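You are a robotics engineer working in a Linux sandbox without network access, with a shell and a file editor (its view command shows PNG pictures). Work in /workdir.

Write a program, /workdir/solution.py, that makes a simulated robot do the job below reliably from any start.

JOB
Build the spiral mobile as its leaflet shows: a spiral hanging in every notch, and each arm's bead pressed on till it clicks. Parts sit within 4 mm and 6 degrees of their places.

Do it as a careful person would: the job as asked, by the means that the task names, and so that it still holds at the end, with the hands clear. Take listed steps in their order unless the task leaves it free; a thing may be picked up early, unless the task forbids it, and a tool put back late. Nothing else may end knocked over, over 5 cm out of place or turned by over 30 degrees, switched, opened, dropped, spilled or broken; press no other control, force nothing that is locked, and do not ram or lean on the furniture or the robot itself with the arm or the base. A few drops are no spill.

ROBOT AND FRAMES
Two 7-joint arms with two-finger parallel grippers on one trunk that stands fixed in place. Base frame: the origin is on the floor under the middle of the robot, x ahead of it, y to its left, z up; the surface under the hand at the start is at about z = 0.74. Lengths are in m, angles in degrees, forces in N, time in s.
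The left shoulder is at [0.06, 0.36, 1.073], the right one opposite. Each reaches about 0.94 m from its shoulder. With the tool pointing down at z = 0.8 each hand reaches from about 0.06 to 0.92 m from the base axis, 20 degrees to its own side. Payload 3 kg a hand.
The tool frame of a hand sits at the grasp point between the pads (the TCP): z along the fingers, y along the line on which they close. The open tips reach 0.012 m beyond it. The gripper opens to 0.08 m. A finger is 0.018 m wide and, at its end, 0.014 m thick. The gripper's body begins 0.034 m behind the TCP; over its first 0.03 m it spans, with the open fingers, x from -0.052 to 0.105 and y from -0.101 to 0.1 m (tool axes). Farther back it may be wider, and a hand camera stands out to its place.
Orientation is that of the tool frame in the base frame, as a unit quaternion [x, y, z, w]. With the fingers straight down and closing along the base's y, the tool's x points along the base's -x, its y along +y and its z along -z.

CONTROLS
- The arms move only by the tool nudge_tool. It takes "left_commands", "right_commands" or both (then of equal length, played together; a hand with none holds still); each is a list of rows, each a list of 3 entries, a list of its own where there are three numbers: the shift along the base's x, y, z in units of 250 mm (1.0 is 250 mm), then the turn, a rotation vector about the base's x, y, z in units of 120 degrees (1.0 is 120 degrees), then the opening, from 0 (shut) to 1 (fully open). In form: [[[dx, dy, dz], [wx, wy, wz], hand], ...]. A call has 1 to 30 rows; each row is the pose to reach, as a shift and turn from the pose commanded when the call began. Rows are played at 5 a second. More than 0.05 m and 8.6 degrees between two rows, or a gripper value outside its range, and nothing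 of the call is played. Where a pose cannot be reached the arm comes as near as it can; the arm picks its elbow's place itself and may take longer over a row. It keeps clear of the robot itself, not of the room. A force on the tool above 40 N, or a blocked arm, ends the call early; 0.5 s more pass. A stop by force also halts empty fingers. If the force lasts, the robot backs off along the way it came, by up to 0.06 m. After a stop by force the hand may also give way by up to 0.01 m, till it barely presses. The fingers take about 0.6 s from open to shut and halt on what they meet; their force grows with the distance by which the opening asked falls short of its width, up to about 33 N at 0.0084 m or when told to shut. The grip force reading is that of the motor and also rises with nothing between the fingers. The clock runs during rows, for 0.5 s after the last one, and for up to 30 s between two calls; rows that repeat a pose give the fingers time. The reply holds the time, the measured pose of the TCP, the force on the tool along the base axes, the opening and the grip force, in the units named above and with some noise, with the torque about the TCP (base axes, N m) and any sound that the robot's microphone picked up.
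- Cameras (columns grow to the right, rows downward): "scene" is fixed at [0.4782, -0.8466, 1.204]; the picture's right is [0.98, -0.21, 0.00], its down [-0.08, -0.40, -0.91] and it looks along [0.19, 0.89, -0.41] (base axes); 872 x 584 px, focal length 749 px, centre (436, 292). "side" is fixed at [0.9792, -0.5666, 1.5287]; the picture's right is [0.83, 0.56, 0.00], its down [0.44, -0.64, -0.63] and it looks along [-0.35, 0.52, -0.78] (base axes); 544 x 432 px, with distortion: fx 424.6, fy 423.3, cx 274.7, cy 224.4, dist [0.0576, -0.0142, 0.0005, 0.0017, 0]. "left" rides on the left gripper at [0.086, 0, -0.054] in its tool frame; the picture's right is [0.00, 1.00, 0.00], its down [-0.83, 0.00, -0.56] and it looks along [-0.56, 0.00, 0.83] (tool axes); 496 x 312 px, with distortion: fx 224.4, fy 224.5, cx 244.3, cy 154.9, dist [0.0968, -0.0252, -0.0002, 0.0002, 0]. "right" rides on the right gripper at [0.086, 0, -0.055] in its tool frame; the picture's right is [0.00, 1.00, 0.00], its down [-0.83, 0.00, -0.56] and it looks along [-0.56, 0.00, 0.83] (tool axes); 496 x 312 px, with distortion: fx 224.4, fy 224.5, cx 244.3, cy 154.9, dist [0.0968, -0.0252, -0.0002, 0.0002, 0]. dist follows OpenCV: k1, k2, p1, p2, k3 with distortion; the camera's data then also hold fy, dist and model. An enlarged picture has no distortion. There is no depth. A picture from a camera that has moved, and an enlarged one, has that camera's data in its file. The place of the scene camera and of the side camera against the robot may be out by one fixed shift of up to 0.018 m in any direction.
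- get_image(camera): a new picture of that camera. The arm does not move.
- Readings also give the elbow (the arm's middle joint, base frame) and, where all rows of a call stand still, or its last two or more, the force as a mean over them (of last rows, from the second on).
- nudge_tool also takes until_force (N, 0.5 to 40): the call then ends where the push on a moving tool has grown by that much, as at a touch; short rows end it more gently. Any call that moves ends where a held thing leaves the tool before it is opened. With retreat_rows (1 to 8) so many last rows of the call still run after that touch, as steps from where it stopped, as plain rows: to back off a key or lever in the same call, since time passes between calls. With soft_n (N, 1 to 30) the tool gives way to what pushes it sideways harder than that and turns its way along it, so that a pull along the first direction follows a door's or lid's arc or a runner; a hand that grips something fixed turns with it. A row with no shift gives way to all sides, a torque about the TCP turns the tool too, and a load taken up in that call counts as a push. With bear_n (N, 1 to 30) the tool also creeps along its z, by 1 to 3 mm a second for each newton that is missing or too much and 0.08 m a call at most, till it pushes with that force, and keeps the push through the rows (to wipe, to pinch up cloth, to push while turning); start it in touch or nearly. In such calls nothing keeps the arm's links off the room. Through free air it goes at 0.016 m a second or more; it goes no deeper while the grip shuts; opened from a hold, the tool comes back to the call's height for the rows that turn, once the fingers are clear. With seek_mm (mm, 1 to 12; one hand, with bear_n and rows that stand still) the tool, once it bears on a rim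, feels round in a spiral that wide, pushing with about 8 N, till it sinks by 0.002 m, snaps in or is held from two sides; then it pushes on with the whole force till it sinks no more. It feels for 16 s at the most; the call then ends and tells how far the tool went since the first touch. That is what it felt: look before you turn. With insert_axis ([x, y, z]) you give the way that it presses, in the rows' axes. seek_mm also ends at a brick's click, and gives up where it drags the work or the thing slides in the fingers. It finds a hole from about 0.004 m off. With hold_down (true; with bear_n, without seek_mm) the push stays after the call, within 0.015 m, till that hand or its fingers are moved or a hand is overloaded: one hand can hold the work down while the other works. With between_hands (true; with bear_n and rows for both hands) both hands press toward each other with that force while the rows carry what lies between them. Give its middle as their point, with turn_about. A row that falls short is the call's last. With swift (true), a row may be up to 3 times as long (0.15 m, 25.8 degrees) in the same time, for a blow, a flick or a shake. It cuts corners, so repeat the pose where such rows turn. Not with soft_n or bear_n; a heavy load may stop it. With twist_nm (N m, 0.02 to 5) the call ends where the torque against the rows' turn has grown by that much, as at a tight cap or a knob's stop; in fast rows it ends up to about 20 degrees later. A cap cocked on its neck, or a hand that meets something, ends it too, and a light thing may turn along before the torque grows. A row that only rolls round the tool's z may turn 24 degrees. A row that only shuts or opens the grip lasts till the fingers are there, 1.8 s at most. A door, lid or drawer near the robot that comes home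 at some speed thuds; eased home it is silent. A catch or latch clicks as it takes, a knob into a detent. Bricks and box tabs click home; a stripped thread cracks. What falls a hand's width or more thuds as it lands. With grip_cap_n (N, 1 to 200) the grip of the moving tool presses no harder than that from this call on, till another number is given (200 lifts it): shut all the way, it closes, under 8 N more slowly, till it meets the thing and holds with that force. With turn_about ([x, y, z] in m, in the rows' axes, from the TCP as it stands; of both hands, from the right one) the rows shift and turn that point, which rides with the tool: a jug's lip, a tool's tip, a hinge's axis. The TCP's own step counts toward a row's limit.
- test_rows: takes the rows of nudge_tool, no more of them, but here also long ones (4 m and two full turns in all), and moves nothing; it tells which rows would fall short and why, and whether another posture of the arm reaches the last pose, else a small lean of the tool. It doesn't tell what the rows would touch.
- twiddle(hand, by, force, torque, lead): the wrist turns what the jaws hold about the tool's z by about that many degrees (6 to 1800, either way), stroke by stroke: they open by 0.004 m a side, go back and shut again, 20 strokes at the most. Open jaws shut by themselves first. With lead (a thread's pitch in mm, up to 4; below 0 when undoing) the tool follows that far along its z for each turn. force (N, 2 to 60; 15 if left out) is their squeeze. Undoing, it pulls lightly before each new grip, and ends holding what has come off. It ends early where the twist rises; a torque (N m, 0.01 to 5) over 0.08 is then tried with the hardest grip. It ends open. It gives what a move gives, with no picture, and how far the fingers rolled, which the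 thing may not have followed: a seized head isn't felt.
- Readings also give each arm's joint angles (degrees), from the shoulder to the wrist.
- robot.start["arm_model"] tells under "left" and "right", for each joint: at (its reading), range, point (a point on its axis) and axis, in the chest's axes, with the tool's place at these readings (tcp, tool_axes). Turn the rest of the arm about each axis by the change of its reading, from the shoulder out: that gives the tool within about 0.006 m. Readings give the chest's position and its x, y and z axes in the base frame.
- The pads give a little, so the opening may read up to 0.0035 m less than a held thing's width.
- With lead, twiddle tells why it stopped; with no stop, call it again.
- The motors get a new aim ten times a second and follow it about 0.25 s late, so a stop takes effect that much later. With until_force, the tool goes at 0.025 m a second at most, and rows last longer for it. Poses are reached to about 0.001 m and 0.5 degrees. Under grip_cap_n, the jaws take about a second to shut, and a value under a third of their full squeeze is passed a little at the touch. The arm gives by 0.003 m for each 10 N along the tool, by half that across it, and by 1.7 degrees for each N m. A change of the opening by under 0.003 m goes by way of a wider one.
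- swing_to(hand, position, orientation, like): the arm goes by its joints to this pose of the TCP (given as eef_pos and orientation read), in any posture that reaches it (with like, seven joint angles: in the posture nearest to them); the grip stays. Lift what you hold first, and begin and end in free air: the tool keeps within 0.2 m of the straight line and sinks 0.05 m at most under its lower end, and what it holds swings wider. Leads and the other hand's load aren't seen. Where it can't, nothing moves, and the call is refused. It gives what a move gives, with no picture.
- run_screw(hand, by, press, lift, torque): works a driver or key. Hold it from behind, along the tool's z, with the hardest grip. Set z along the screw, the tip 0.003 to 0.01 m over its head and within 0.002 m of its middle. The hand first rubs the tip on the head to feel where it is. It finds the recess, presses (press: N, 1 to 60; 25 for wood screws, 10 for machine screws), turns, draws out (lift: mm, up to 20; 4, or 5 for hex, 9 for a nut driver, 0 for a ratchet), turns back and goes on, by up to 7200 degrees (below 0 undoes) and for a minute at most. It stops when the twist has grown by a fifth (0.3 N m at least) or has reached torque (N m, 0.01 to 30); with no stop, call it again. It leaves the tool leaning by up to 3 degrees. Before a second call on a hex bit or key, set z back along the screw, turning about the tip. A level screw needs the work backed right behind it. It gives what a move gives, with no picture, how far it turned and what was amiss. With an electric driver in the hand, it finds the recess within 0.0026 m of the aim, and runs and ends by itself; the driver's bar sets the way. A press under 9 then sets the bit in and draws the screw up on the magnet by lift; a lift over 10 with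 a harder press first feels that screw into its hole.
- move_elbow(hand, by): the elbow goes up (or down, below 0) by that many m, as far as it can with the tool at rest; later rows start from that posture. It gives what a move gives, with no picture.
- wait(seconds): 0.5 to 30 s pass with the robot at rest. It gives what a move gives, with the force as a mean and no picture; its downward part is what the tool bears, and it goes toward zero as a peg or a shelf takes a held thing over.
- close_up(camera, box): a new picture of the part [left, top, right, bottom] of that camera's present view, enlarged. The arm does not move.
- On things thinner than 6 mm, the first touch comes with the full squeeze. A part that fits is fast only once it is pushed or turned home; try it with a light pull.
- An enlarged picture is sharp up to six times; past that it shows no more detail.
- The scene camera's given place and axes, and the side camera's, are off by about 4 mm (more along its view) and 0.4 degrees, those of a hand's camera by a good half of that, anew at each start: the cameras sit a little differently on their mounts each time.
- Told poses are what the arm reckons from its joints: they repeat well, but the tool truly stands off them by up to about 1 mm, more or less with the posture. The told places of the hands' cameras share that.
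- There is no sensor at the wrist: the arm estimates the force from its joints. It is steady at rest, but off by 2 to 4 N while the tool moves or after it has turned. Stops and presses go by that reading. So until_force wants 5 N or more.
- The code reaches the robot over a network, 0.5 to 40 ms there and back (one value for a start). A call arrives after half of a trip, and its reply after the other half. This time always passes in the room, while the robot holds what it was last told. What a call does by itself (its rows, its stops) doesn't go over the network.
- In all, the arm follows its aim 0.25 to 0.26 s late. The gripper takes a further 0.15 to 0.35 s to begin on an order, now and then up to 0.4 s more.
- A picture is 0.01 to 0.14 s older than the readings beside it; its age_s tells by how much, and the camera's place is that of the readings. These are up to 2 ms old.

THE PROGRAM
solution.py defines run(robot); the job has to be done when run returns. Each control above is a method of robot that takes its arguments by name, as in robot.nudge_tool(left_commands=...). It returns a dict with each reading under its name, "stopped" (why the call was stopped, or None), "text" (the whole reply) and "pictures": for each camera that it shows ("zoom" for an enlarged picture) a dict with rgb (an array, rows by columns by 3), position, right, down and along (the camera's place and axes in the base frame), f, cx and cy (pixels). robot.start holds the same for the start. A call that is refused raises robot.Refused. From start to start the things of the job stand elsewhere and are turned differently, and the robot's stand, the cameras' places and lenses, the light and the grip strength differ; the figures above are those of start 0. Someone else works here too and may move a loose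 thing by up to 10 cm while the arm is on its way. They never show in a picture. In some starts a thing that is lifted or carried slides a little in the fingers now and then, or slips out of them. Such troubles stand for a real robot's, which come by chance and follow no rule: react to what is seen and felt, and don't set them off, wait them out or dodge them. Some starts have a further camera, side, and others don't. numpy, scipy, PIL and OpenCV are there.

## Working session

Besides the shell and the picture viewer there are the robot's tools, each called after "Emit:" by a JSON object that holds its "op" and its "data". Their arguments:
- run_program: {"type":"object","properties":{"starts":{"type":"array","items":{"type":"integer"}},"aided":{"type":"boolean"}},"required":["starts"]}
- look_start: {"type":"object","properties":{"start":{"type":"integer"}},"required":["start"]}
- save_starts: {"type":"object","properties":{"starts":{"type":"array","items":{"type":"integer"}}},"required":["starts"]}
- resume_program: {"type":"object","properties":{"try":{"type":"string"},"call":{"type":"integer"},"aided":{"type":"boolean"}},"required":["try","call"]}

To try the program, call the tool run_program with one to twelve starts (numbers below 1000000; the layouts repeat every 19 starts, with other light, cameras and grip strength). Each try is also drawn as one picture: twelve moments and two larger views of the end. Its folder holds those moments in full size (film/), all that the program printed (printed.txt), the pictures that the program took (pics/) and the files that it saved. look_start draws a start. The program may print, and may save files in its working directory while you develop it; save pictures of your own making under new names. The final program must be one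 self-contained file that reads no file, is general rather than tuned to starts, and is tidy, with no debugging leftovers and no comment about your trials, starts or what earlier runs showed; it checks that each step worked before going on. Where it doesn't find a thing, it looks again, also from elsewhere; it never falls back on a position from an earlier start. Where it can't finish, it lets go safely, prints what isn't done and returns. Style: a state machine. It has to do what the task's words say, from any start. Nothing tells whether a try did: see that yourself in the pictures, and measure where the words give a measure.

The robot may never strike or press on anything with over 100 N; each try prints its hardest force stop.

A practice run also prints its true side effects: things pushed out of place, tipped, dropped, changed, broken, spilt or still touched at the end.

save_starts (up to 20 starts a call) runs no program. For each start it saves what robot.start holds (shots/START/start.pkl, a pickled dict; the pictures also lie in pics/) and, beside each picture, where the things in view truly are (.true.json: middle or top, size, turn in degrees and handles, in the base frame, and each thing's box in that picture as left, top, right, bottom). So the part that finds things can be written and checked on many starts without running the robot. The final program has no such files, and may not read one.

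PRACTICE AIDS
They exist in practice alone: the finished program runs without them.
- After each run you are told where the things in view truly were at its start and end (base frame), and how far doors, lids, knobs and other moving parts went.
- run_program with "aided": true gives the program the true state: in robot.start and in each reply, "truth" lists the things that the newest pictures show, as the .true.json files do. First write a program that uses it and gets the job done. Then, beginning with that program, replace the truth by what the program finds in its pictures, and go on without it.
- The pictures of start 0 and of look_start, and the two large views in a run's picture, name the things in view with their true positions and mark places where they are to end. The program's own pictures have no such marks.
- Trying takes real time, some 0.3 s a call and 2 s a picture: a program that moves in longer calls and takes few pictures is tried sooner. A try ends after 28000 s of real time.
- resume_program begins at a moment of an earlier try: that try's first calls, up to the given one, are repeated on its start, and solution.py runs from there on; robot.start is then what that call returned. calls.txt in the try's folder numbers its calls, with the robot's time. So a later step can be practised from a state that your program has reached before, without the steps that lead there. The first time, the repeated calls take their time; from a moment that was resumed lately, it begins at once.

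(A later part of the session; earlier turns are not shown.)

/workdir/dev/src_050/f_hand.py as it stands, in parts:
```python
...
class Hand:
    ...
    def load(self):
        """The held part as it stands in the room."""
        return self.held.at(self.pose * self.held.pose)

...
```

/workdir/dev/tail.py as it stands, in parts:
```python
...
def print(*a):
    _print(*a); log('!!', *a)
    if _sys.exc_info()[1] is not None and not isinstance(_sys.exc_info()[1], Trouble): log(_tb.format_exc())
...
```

View /workdir/runs/050_start114/film.png

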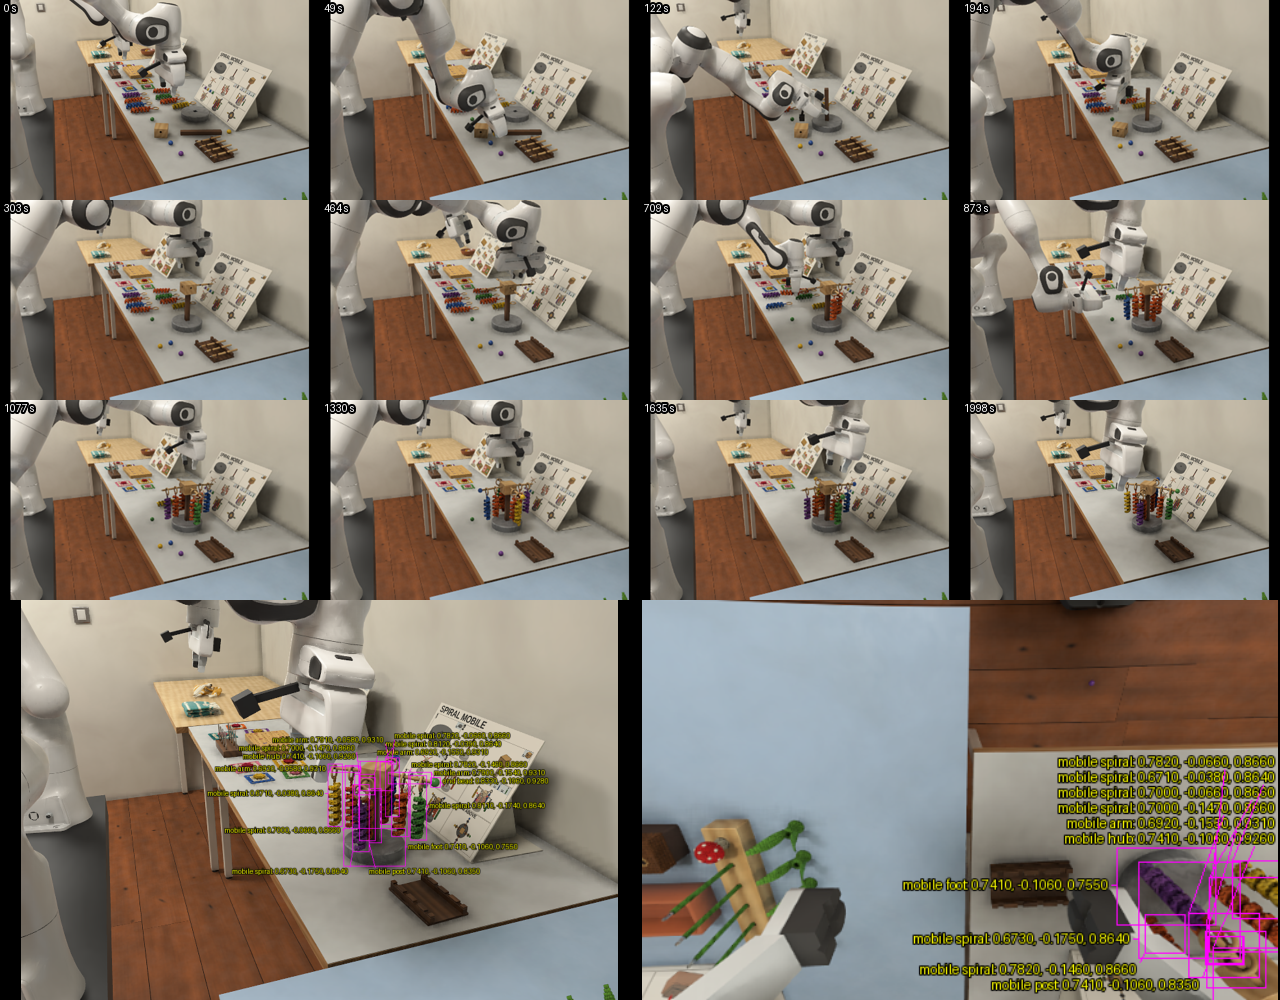

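```bash
cd /workdir && cat src/h_work.py
```

```text
# ---------------------------------------------------------------- skills that the steps share

# Where a hand looks over the table from: x, y to its own side, z, and the tool's lean.
REST = (0.46, 0.47, 1.10, 0, -10)
OUTLOOKS = [(0.50, 0.33, 1.10, 0, -10), (0.68, 0.30, 1.06, 0, -5), (0.66, 0.04, 1.07, 0, 0),
            (0.50, 0.04, 1.09, 0, -10), (0.48, 0.20, 1.04, 0, -25), (0.74, 0.22, 1.04, 0, -12),
            (0.62, 0.46, 1.04, 0, -15), (0.72, 0.42, 1.03, 0, 0), (0.66, 0.14, 1.08, -70, -5),
            (0.56, -0.06, 1.08, 0, -15), (0.44, 0.42, 1.06, 0, -25)]
# How far (m, degrees) a part may be off where it was seen: lying, in its own axes; held, in the tool's axes.
LYING_PLAY = {"post": ((0, 0.002, 0.002), (1.5, 0, 0)), "hub": ((0.002, 0.002, 0), (0, 0, 3)),
              "arm": ((0.002, 0.0015, 0), (0, 0, 1)), "spiral": ((0.002, 0.002, 0.0005), (6, 3, 0)),
              "bead": ((0.002, 0.002, 0), 0)}
HELD_PLAY = {"post": ((0.005, 0.0007, 0.005), (1, 4, 1)), "hub": ((0.003, 0.0007, 0.003), (1, 4, 1)),
             "arm": ((0.003, 0.0005, 0.0015), (0, 4, 1.5)), "spiral": ((0.003, 0.001, 0.002), (10, 5, 3)),
             "bead": ((0.0004, 0.0005, 0.002), 0)}
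SLID_PLAY = ((0.007, 0.0007, 0.007), (4, 10, 4)), ((0.0007, 0.0007, 0.006), 0)
LEAST_SUPPORT = {"post": 0.65, "hub": 0.5, "arm": 0.45, "spiral": 0.55, "bead": 0.55}
SQUEEZE = {"spiral": (20,), "bead": (6, 200)}
HUB_GRIP = 0.026


def anyhow(held):
    return True


def as_held(thing, tool):
    """A lying part in the frame of the tool that takes it: a post foot first, a bead turned like the tool."""
    pose = tool.inverse() * (flat(thing.pose.p, tool.yaw) if thing.kind == "bead" and lies_well(thing) else thing.pose)
    if thing.kind == "post":
        axis = unit(pose.R[:, 2] * [1, 0, 1]) * (-1 if pose.R[2, 2] > 0 else 1)
        pose = Pose(pose.p, np.c_[np.cross(Y, axis), Y, axis])
    return thing.at(pose.shifted(-Y * pose.p[1]))


def on_table(thing):
    body = body_of([thing])
    return np.min(body[:, 2] - body[:, 3]) < TABLE + 0.004 and (thing.kind == "hub" or thing.middle[2] < TABLE + 0.02)


def sits_firmly(held):
    """Whether a held part still has its bulk between the pads."""
    body = body_of([held])
    return held.kind in ("hub", "spiral") or np.min(np.linalg.norm(body[:, :3] - Z * 0.003, axis=1)) < 0.0075


class Workshop:
    def __init__(self, robot):
        link, self.world = Link(robot), World()
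        self.left, self.right = self.hands = [Hand(link, name, self.world.last_seen) for name in HANDS]
        self.place, self.blocked, self.at_hub, self.shaken = None, [], False, False
        self.searches, self.doubts = Counter(), 0

    @property
    def mobile(self):
        return self.world.mobile

    @property
    def site(self):
        """Where the mobile stands, or is to stand."""
        return self.mobile.foot.p if self.mobile.post else self.place

    def other(self, hand):
        return self.left if hand is self.right else self.right

    def nearest_hands(self, point):
        return sorted(self.hands, key=lambda hand: norm(point - hand.chain.shoulder))

    def travel(self, hand, goal, posture=None):
        if hand is self.right:
            self.release_hub()
        posture = hand.chain.posture(goal) if posture is None else posture
        if posture is None:
            raise Trouble(f"the {hand.name} hand doesn't reach there")
        hand.travel(goal, posture, np.vstack([self.world.obstacles(), self.other(hand).body()]), self.world.hazard)

    def visit(self, hand, outlook):
        x, y, z, azimuth, tilt = outlook
        goal = Pose([x, y * SIDE[hand.name], z], lean(azimuth * SIDE[hand.name], tilt))
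        if norm(goal.p - hand.pose.p) > 0.01:
            self.travel(hand, goal)

    def waiting_postures(self, hand):
        """Postures for a loaded hand, over the table and out of the other's way. A bead waits low by the mobile."""
        here, obstacles, side = hand.read("joint angles"), self.world.obstacles(), SIDE[hand.name]
        for azimuth in (135, 150, 120, 165) if hand.skims and hand is self.left else ():
            place = self.site + heading(azimuth) * 0.2
            q = hand.chain.posture(Pose(place + Z * 0.1, lean(0, 90, True)))
            yield None if q is None else hand.sunk(place, q, obstacles)
        places = corners(np.arange(0.46, 0.72, 0.04), side * np.arange(0.1, 0.5, 0.04), (TABLE + 0.2,))
        places = sorted(places[self.world.floor.inland(places) > 0.06], key=lambda place: norm(place - hand.pose.p))
        for spin, place in product((0, -40, 40), [hand.pose.p, *places]):
            q = hand.chain.solve(Pose(place, turn(Z * spin) @ hand.pose.R), here)
            if q is not None and np.min((hand.chain.body(q, OPEN)[:, 1] - self.site[1]) * side) > 0.2:
                yield q if np.max(np.abs(q - here)) < 2 or hand.clearance(q, obstacles) > 0.02 else None

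    def park(self, hand):
        """Takes a hand out of the other's way."""
        postures = self.waiting_postures(hand) if hand.held and self.mobile.post else ()
        q = next((q for q in postures if q is not None), None)
        if q is None:
            self.visit(hand, REST)
            hand.resting = hand.body()
            return
        goal = hand.chain.forward(q)[0]
        if norm(goal.p - hand.pose.p) > 0.02 or norm(turn_of(goal.R @ hand.pose.R.T)) > 10:
            self.travel(hand, goal, q)

    @contextmanager
    def leaving(self, hand, way_out, opening=None):
        """However the work in a tight place ends, the hand backs out, with its fingers open if they are empty."""
        try:
            yield
        finally:
            if opening and not hand.held:
                hand.grip(opening)
            hand.go(way_out, pace=0.012)

    def look(self, hand, points=None, margin=0.006):
        """A view that knows what the other hand and a held part cover."""
        view = hand.look(points, margin)
        view.screens = np.vstack([self.other(hand).body(), hand.cargo() + [0, 0, 0, 0.001]])
        return view

    def observe(self, hand, mapping=False):
        return self.world.take_in(self.look(hand), mapping)

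    def stand_for(self, hand, eye, point):
        """A pose and posture of the hand with its camera at the eye and the point well in its picture, or None."""
        bearing, obstacles = azimuth_of(point - hand.chain.shoulder), self.world.obstacles()
        leans = [lean(bearing + aside, tilt, ahead) for aside in (0, 30, -30, 60, -60, 90, -90)
                 for tilt, ahead in ((-8, False), (-22, False), (4, True), (18, True), (34, True), (50, True))]
        for R in [R for R in leans if R @ hand.camera.R @ unit([0, -0.14, 1]) @ unit(point - eye) > 0.955][:5]:
            goal = Pose(eye - R @ hand.camera.p, R)
            q = hand.chain.posture(goal) if hand_gap(goal, OPEN, obstacles) > 0.02 else None
            if q is not None and hand.clearance(q, obstacles) > 0.02:
                return goal, q
        return None

    def vantages(self, hand, point, screens):
        """Up to three stands from which the hand sees a point from different sides, the steepest first."""
        rays = [Z] + [unit(Z + heading(azimuth) * slope) for slope in (0.3, 0.65, 1.0) for azimuth in range(0, 360, 45)]
        stands, taken = [], []
        while rays and len(stands) < 3:
            ray = min(rays, key=lambda ray: sum(ray @ old for old in taken) + (ray[2] < 0.8) if taken else -ray[2])
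            eyes = [point + ray * far for far in (0.25, 0.36) if self.world.in_sight(point, point + ray * far, screens)]
            stand = next(filter(None, (self.stand_for(hand, eye, point) for eye in eyes)), None)
            rays = [other for other in rays if other @ ray < (0.95 if stand else 0.999)]
            if stand:
                stands.append(stand)
                taken.append(ray)
        return stands

    def leads(self, hand, part):
        """The places at which the hand's camera now shows something like the part, and where none is known."""
        view = self.look(hand)
        standing = self.world.standing()
        view.screens = np.vstack([view.screens, standing[standing[:, 2] > TABLE + FOOT_H + 0.015]])
        return [self.world.resting_point(middle, view.pose.p)
                for score, middle, _ in find_rods([view], part, self.world.unexplained) if score > 0.4]

    def examine(self, part, point):
        """Looks at a place from several sides, and takes in the parts of this sort there. Gives further leads."""
        reach, body = RODS[part.kind][0] + 0.045, body_of(self.mobile.parts()) + [0, 0, 0, 0.003]
        screens = body[body[:, 2] > point[2] + 0.005]
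        views, leads = [], []
        for hand in self.nearest_hands(point):
            for stand in [] if hand.held or len(views) > 1 else self.vantages(hand, point, screens):
                self.park(self.other(hand))
                hand.grip(OPEN)
                self.travel(hand, *stand)
                leads = leads or self.leads(hand, part)
                views.append(self.look(hand, point, reach))
                views[-1].screens = np.vstack([views[-1].screens, screens])
        if len(views) > 1:
            for thing in find_fallen(views, part, lambda points: off_path(points, point, point) < reach):
                if thing.kind == "bead" and 40 < askew("bead", thing.pose.R[2]) < 55:
                    # So slight a tip is hard to tell, and every third time the bead is tried as it lies.
                    self.doubts += 1
                    thing = thing if self.doubts % 3 else thing.at(Pose(thing.pose.p))
                self.world.forget(thing)
                self.world.things.append(thing)
        return leads

    def missing(self, name):
        known = self.world.things + self.mobile.parts() + [hand.held for hand in self.hands if hand.held]
        return sum(thing.name == name for thing in known) < PARTS[name]

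    def search(self, name):
        """Looks for a missing part where it was last, and then wherever an outlook shows something like it.

        Places where other things stood from the start come last.
        """
        *colour, kind = name.split()
        part, outlooks, tried = Thing(kind, Pose(), *colour), list(product(OUTLOOKS, self.hands)), []
        last = self.world.last_seen.get(name)
        leads = [] if last is None else self.examine(
            part, self.world.resting_point(np.r_[last[:2], TABLE + RODS[kind][2]], last + Z))
        while self.missing(name) and (leads or outlooks) and len(tried) < 10:
            leads = [lead for lead in leads if all(norm(lead - old) > 0.03 for old in tried)]
            due = [lead for lead in leads if self.world.floor.room(lead)[0] > 0 or len(outlooks) < len(OUTLOOKS)]
            if due:
                tried.append(due[0])
                leads += self.examine(part, due[0])
            elif outlooks:
                outlook, hand = outlooks.pop(0)
                if not hand.held:
                    self.park(self.other(hand))
                    hand.grip(OPEN)
                    self.visit(hand, outlook)
                    leads += self.leads(hand, part)
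        self.searches[name] = self.searches[name] + 1 if self.missing(name) and not self.world.named(name) else 0

    def find(self, name):
        """The loose parts of that name. If none is known it is looked for, also with the mobile turned aside."""
        for aside in (0, 45) if self.mobile.arms else (0,):
            if not self.world.named(name) and self.searches[name] < 3:
                if aside:
                    self.turn_to(self.mobile.hub.yaw + aside)
                self.search(name)
        if not self.world.named(name):
            raise Trouble(f"no {name} is to be seen")
        return self.world.named(name)

    def grasp_for(self, hand, thing, for_use, accept=anyhow, mobile=None):
        if (mobile or self.mobile).covers(thing):
            return None
        obstacles = np.vstack([self.world.obstacles(thing, mobile), self.other(hand).resting + [0, 0, 0, FREE]])

        def fresh(tool):
            return all(norm(tool.p - old.p) > 0.004 or norm(turn_of(tool.R @ old.R.T)) > 4 for old in self.blocked)
        return best_grasp(hand.chain, thing, for_use, obstacles,
                          lambda tool: fresh(tool) and accept(as_held(thing, tool)))

    def close_in(self, hand, thing, for_use, accept):
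        """Hovers over a part, following it if it has been moved. Gives the part as measured there, and its grasp."""
        for _ in range(4):
            grasp = self.grasp_for(hand, thing, for_use, accept)
            if grasp is None:
                raise Trouble(f"the {thing.name} can't be taken as it lies")
            self.travel(hand, backed(grasp.tool, HOVER), grasp.posture)
            seen = [other for other in self.observe(hand) if other.name == thing.name and thing.merit < SURE]
            nearest = min(seen, key=lambda other: norm(other.middle - thing.middle), default=None)
            moved = nearest is None or norm(nearest.middle - thing.middle) > 0.015
            guess = thing if moved else nearest
            view = self.look(hand, extent(guess))
            if view.shows(extent(guess)).mean() > 0.4:
                pose, support = guess.fitted(*LYING_PLAY[thing.kind], [view])
            else:
                pose, support = guess.pose, float(not for_use and bool(self.world.like(guess)))
            self.world.forget(guess)
            if support > (0.2 if thing.merit >= SURE else 0.45 if not moved else 0.8 if nearest else 0.6):
                thing = guess.at(pose if lies_well(guess) == lies_well(guess.at(pose)) else guess.pose)
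                self.world.things.append(thing)
                tool, _ = min(grasps(thing, for_use), key=lambda way: norm(way[0].p - grasp.tool.p) * 1000
                              + norm(turn_of(way[0].R @ grasp.tool.R.T)))
                final = check_grasp(hand.chain, tool, (grasp.opening,), self.world.obstacles(thing), 0.0005,
                                    hand.read("joint angles"))
                if final and norm(turn_of(tool.R @ grasp.tool.R.T)) < 15:
                    return thing, final
            elif moved and nearest:
                thing = min(self.world.named(thing.name), key=lambda other: norm(other.middle - nearest.middle))
            else:
                break
        raise Trouble(f"the {thing.name} isn't where it was seen")

    def take(self, hand, thing, for_use, accept=anyhow):
        self.park(self.other(hand))
        hand.grip(OPEN)
        thing, grasp = self.close_in(hand, thing, for_use, accept)
        hand.grip(grasp.opening)
        hand.go(backed(grasp.tool, 0.06))
        with self.leaving(hand, backed(grasp.tool, 0.05), grasp.opening):
            self.world.forget(thing)
            if hand.go(grasp.tool, touch=10):
                if hand.pose.p[2] > grasp.tool.p[2] + (0.003 if for_use else 0.007):
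                    self.blocked = self.blocked[-8:] + [grasp.tool]
< truncated lines 277-311 >
...how):
        """Whether the hand that builds a part in will be able to take it where it lies, when its turn comes."""
        hand = self.user_of(thing)
        if norm((thing.middle - hand.chain.shoulder)[:2]) > 0.8:
            return False
        thing = thing if lies_well(thing) else thing.at(flat(thing.pose.p, thing.pose.yaw))
        grasp = self.grasp_for(hand, thing, True, accept, self.mobile.when_due(thing.kind, self.site, 0))
        return bool(grasp) and grasp.gap > 0.006

    def movable(self, thing, accept=anyhow):
        """Whether the mobile will let any hand at a part, when its turn comes."""
        for yaw, hand in product((0, 45), self.hands):
            mobile = self.mobile.when_due(thing.kind, self.site, yaw)
            grasp = not mobile.covers(thing) and best_grasp(hand.chain, thing, False, self.world.standing(mobile))
            if grasp and grasp.gap > 0.006:
                return True
        return False

    def way_to_lay(self, hand, held, lying, suits, accept=anyhow, first=()):
        """The nearest free spot to where a part lay that suits and where the hand can lay it, with the hand's grasp."""
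        others = np.vstack([self.world.obstacles(lying), self.other(hand).resting + [0, 0, 0, FREE]])
        if not lies_well(lying):
            lying = lying.at(Pose(lying.pose.p, righting(lying, lying.pose.R @ held.pose.R.T)[0] @ lying.pose.R))
        tried = []
        for spot in [spot for spot in first if not self.mobile.covers(spot)] + self.world.spots(lying, self.site):
            apart = 0.05 + len(tried) / 2000
            if any(norm(spot.pose.p - old.pose.p) + norm(spot.middle - old.middle) < apart for old in tried):
                continue
            tried.append(spot)
            for spin in (0, 45, -45, 90, -90, 135, -135, 180) if held.kind in ("bead", "hub") else (0,):
                spun = spot.at(Pose(spot.pose.p, turn(Z * spin) @ spot.pose.R))
                tool = spun.pose * held.pose.inverse()
                tool.p[2] = max(tool.p[2], lowest(tool.R))
                grasp = check_grasp(hand.chain, tool, (GRIPPED[held.kind][1] + 0.014,), others,
                                    0.002 if spot in first else 0.006)
                if grasp:
                    if suits(spun, accept):
                        return spun, grasp
                    break
        return None

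    def lay_down(self, hand, way):
        """Lays the held part down. It counts as missing till it has been looked at."""
        if way is None:
            raise Trouble(f"there is no room to lay the {hand.held.name} down")
        spot, grasp = way
        self.park(self.other(hand))
        hover = backed(grasp.tool, 0.05 if hand.skims else HOVER)
        self.travel(hand, hover, hand.chain.solve(hover, grasp.posture))
        with self.leaving(hand, backed(grasp.tool, HOVER)):
            if hand.go(grasp.tool, touch=7) and hand.pose.p[2] > grasp.tool.p[2] + 0.016:
                hand.lay_over(grasp.tool)
            if hand.pose.p[2] > grasp.tool.p[2] + 0.035:
                raise Trouble(f"something lies where the {spot.name} was to go")
            hand.grip(grasp.opening)

    def put_back(self, hand):
        lying = hand.taken_from
        first = [lying] if lying.merit < SURE else []
        self.lay_down(hand, self.way_to_lay(hand, hand.held, lying, self.movable, first=first))

    def best_take(self, hands, things, for_use, accept, yaws):
        """The hand and the part with most room, at the first of the hub's yaws (None: as it is) that leaves enough."""
        best, best_gap = None, -1
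        for yaw, hand, thing in product(yaws, hands, things):
            yaw = None if yaw is None or abs(wrap(yaw - self.mobile.hub.yaw)) < 8 else yaw
            grasp = self.grasp_for(hand, thing, for_use, accept, None if yaw is None else self.mobile.turned(yaw))
            if grasp and grasp.gap > best_gap + 0.002:
                best, best_gap = (hand, thing, yaw, grasp), grasp.gap
            if best_gap > 0.005:
                break
        return best

    def yaws_aside(self):
        asides = {0: (), 4: (45, -22, 22)}.get(len(self.mobile.arms), (45, -45, 90, -90, 180))
        return [None] + [self.mobile.hub.yaw + aside for aside in asides]

    def relay(self, thing, accept=anyhow):
        """Lays a part to where it can be built in from, or else out of the way. Tells whether there was a way."""
        for suits, hand in product((self.usable, self.movable), self.nearest_hands(thing.middle)):
            way = not hand.held and self.best_take([hand], [thing], False, anyhow, self.yaws_aside())
            if way and (suits == self.usable or thing.merit >= SURE or not self.mobile.post):
                _, _, yaw, grasp = way
                held = as_held(thing, grasp.tool)
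                if self.way_to_lay(hand, held, thing.at(grasp.tool * held.pose), suits, accept):
                    if yaw is not None:
                        self.turn_to(yaw)
                    self.take(hand, thing, False)
                    way = self.way_to_lay(hand, hand.held, hand.taken_from, suits, accept)
                    if way is None:
                        self.put_back(hand)
                    else:
                        self.lay_down(hand, way)
                        if thing.merit < SURE:
                            self.world.things.append(way[0])
                    return True
        return False

    def stroke(self, thing, points, shift, azimuths, follows):
        """Sets shut fingertips on one of these points of a part and draws them along; the part follows by that share.

        Tells whether a hand could.
        """
        hands = [hand for hand in self.nearest_hands(thing.middle) if not hand.held]
        for yaw in self.yaws_aside():
            obstacles = self.world.obstacles(thing, None if yaw is None else self.mobile.turned(yaw))
            for hand, tilt, point, azimuth, ahead in product(hands, (0, 20), points, azimuths, (True, False)):
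                R = lean(azimuth, tilt, ahead)
                tool = Pose(point + Z * (lowest(R) - TABLE), R)
                start = check_grasp(hand.chain, tool, (0,), obstacles, 0.004)
                further = [tool.shifted(shift * share) for share in (1, 0.5)]
                if start and all(check_grasp(hand.chain, at, (0,), obstacles, 0.004, start.posture) for at in further):
                    if yaw is not None:
                        self.turn_to(yaw)
                    self.park(self.other(hand))
                    self.travel(hand, backed(tool, HOVER), start.posture)
                    self.world.forget(thing)
                    self.world.last_seen[thing.name] = thing.middle + shift * follows
                    hand.stroke(tool, shift)
                    return True
        return False

    def roll(self, thing):
        """Rolls a spiral toward where its ring lies level and it has more room. Tells whether there was a way."""
        if thing.kind != "spiral" or not on_table(thing):
            return False
        angles = [angle for angle in np.array([-180, 0, 180]) - roll_of(thing) if 12 < abs(angle) < 195]
        shifts = [heading(thing.pose.yaw - 90) * np.radians(angle) * COIL_R for angle in angles]
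        for shift in sorted(shifts, key=lambda shift: norm(shift) / 10 - min(self.world.room(thing, shift), 0.02)):
            if self.world.can_slide(thing, shift):
                shift = unit(shift) * (min(norm(shift), 0.022) + 0.002)
                points = thing.pose(np.outer((0.08, 0.06, 0.105), -X)) + Z * COIL_R - shift / 2
                if self.stroke(thing, points, 2 * shift, thing.pose.yaw + np.array([0, 180]), 0.5):
                    return True
        return False

    def drag(self, thing):
        """Draws a part, a round one lengthwise, to where it has more room. Tells whether there was a way."""
        if thing.kind == "bead" or not on_table(thing):
            return False
        body, axis = body_of([thing]), thing.pose.R[:, 2 if thing.kind == "post" else 0]
        ways = [axis, -axis] if thing.kind in ("arm", "spiral") else [heading(azimuth) for azimuth in range(0, 360, 30)]
        bulk = thing.pose(-X * 0.08) if thing.kind == "spiral" else thing.middle
        middle = np.r_[bulk[:2], np.max(body[:, 2] + body[:, 3])]

        def ease(shift):
            from_post, *reaches = distance.cdist([(middle + shift)[:2]], [self.mobile.foot.p[:2]] + [
                hand.chain.shoulder[:2] for hand in self.hands])[0]
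            room = min(self.world.room(thing, shift), 0.05) + min(from_post, 0.2)
            return room - norm(shift) / 10 - 2 * max(min(reaches), 0.7)

        shifts = [unit(way * [1, 1, 0]) * far for way in ways for far in (0.04, 0.07, 0.1)]
        shifts = [shift for shift in shifts
                  if ease(shift) > ease(0 * shift) + 0.008 and self.world.can_slide(thing, shift)]
        for shift in sorted(shifts, key=ease, reverse=True)[:6]:
            ahead = axis * [1, 1, 0] * np.sign(axis @ shift)
            points = middle + np.outer((0,) if thing.kind == "hub" else (0.03, 0, -0.03), ahead)
            if self.stroke(thing, points, shift, range(0, 360, 30), 1.0):
                return True
        return False

    def free(self, thing, accept):
        """Makes a part easier to take: rolls it, lays or drags it elsewhere, or takes away what lies against it."""
        body = body_of([thing])
        neighbours = [other for other in self.world.things
                      if other is not thing and gap_between(body_of([other]), body) < 0.02]
        return (not lies_well(thing) and self.roll(thing) or self.relay(thing, accept) or self.drag(thing)
                or self.roll(thing) or any(self.relay(other) for other in neighbours))

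    def fetch(self, hand, name, yaws=(), accept=anyhow):
        """Has the hand hold a part of that name, with the hub at the first of these yaws that leaves it room."""
        if hand.held and hand.held.name != name:
            self.put_back(hand)
        if hand.held:
            return
        things = sorted(self.find(name), key=lambda part: norm(part.middle - self.mobile.foot.p) + (part.merit < 0.4))
        fallen = [thing for thing in things if thing.merit >= SURE and not lies_well(thing)]
        if not any(self.free(thing, accept) for thing in sorted(fallen, key=lambda thing: -thing.middle[2])):
            way = self.best_take([hand], things, True, accept, [*yaws[:1], None, *yaws[1:]])
            if way:
                _, thing, yaw, _ = way
                if yaw is not None:
                    self.turn_to(yaw)
                return self.take(hand, thing, True, accept)
            if not any(self.free(thing, accept) for thing in things if thing not in fallen):
                raise Trouble(f"the {name} can't be got at")
        raise Detour

    def fit_hub(self, views, shift, angle):
        mobile = self.mobile
        empty = [k for k in range(4) if k not in mobile.arms]
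        hidden = body_of([part for part in mobile.parts() if part.kind in ("arm", "spiral", "bead")])
        hub, support = fit_pose(lambda eye: hub_outline(eye, empty), mobile.hub, shift, angle, views, hidden)
        return hub if support > (0.4 if len(views) == 1 else 0.3) else None

    def view_hub(self, hand):
        """Measures the hub from where the hand is, and looks for it if it has been moved."""
        mobile = self.mobile
        for _ in range(2):
            hub = self.fit_hub([self.look(hand, mobile.hub(SIGNS * HUB / 2), 0.016)], (0.005, 0.005, 0.0004), (2, 2, 4))
            if hub:
                if norm((hub.p - mobile.foot.p)[:2]) > 0.012:
                    mobile.foot = flat([*hub.p[:2], mobile.foot.p[2]])
                return mobile.settle(hub)
            for hub in find_hubs(Classes(self.look(hand)), mobile.seat_of_hub().p[2]):
                if norm(hub.pose.p - mobile.hub.p) < 0.15:
                    mobile.foot = flat([*hub.pose.p[:2], mobile.foot.p[2]])
                    mobile.settle(flat(hub.pose.p, mobile.hub.yaw + wrap(hub.pose.yaw - mobile.hub.yaw, 90)))
        raise Trouble("the hub isn't where it was seen")

    def grip_hub(self, spin=0.0, quarters=range(4)):
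        """The right hand grips the hub from above, so that it can then turn by spin, and stands the post upright."""
        hand, mobile = self.right, self.mobile
        self.park(self.left)
        hand.grip(OPEN)

        def grip_pose(quarter, further=0.0):
            return Pose(mobile.hub(Z * HUB_GRIP), lean(mobile.hub.yaw + 90 * quarter + further))

        ways = []
        for quarter in quarters:
            path = [grip_pose(quarter, further) for further in np.linspace(0, spin * 1.1, 4)]
            q = hand.chain.posture(path[0].shifted(Z * 0.08), *path)
            if q is not None:
                ways.append((abs(q[6] - spin / 2 + 45), quarter, q))
        if not ways:
            raise Trouble("the hub is out of reach")
        _, quarter, q = min(ways, key=lambda way: way[0])
        self.travel(hand, grip_pose(quarter).shifted(Z * 0.08), q)
        self.view_hub(hand)
        hand.grip(0.07)
        hand.go(grip_pose(quarter).shifted(Z * 0.025))
        self.at_hub = True
        touched = hand.go(grip_pose(quarter), touch=8)
        if not touched:
            hand.grip(0)
        if touched or not GRIPPED["hub"][0] < hand.read("opening") < GRIPPED["hub"][1]:
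            self.release_hub()
            raise Trouble("the fingers missed the hub")
        if norm((mobile.foot.p - hand.pose.p)[:2]) > 0.001:
            hand.step((mobile.foot.p - hand.pose.p) * [1, 1, 0], pace=0.002)
        mobile.settle(mobile.turned(mobile.hub.yaw).hub)
        self.shaken = False

    def release_hub(self):
        if self.at_hub:
            self.right.grip(0.068)
            self.right.step(Z * 0.08, pace=0.012)
            self.at_hub = False
            self.right.grip(OPEN)

    def turn_to(self, yaw, tolerance=8.0):
        """Turns the whole mobile till the hub has this yaw, leaving the play of the post in its middle.

        After a trouble, which may have moved the mobile, the hub is measured and set upright in any case.
        """
        hand, mobile = self.right, self.mobile
        for _ in range(4):
            wanted = wrap(yaw - mobile.hub.yaw)
            if abs(wanted) < tolerance and not self.shaken:
                return
            self.grip_hub(wanted if abs(wanted) < 110 else wanted / 2)
            start, spin = hand.pose.yaw, wrap(yaw - mobile.hub.yaw) if abs(wanted) < 110 else wanted / 2
            try:
                hand.step(np.zeros(3), Z * (spin + 6 * np.sign(spin)))
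                hand.step(np.zeros(3), Z * wrap(start + spin - hand.pose.yaw))
            finally:
                mobile.settle(mobile.turned(mobile.hub.yaw + wrap(hand.pose.yaw - start)).hub)
                self.release_hub()
            self.view_hub(hand)
        raise Trouble("the mobile doesn't turn")
```

```bash
cd /workdir && cat > dev/sheet.py <<'E'
import sys,glob,os,json
from PIL import Image, ImageDraw
run,a,b=sys.argv[1],int(sys.argv[2]),int(sys.argv[3])
cols=int(sys.argv[4]) if len(sys.argv)>4 else 4
fs=sorted([(int(os.path.basename(f).split('_')[0]),f) for f in glob.glob(f'/workdir/runs/{run}/pics/*.png')])
fs=[x for x in fs if a<=x[0]<=b]
W=1600//cols; H=W*2//3
im=Image.new('RGB',(W*cols,H*((len(fs)+cols-1)//cols)))
for i,(n,f) in enumerate(fs):
    p=Image.open(f).convert('RGB'); p.thumbnail((W,H)); im.paste(p,(i%cols*W,i//cols*H))
    j=json.load(open(f[:-4]+'.json'))
    ImageDraw.Draw(im).text((i%cols*W+3,i//cols*H+3),f"{n} {[round(v,3) for v in j.get('position',[])]}",fill='yellow')
im.save('/tmp/m.png'); print(len(fs))
E
python3 dev/sheet.py 050_start108 186 250 4; cat runs/050_start108/pics/217_zoom.json
```

```text
11cat: runs/050_start108/pics/217_zoom.json: No such file or directory
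```

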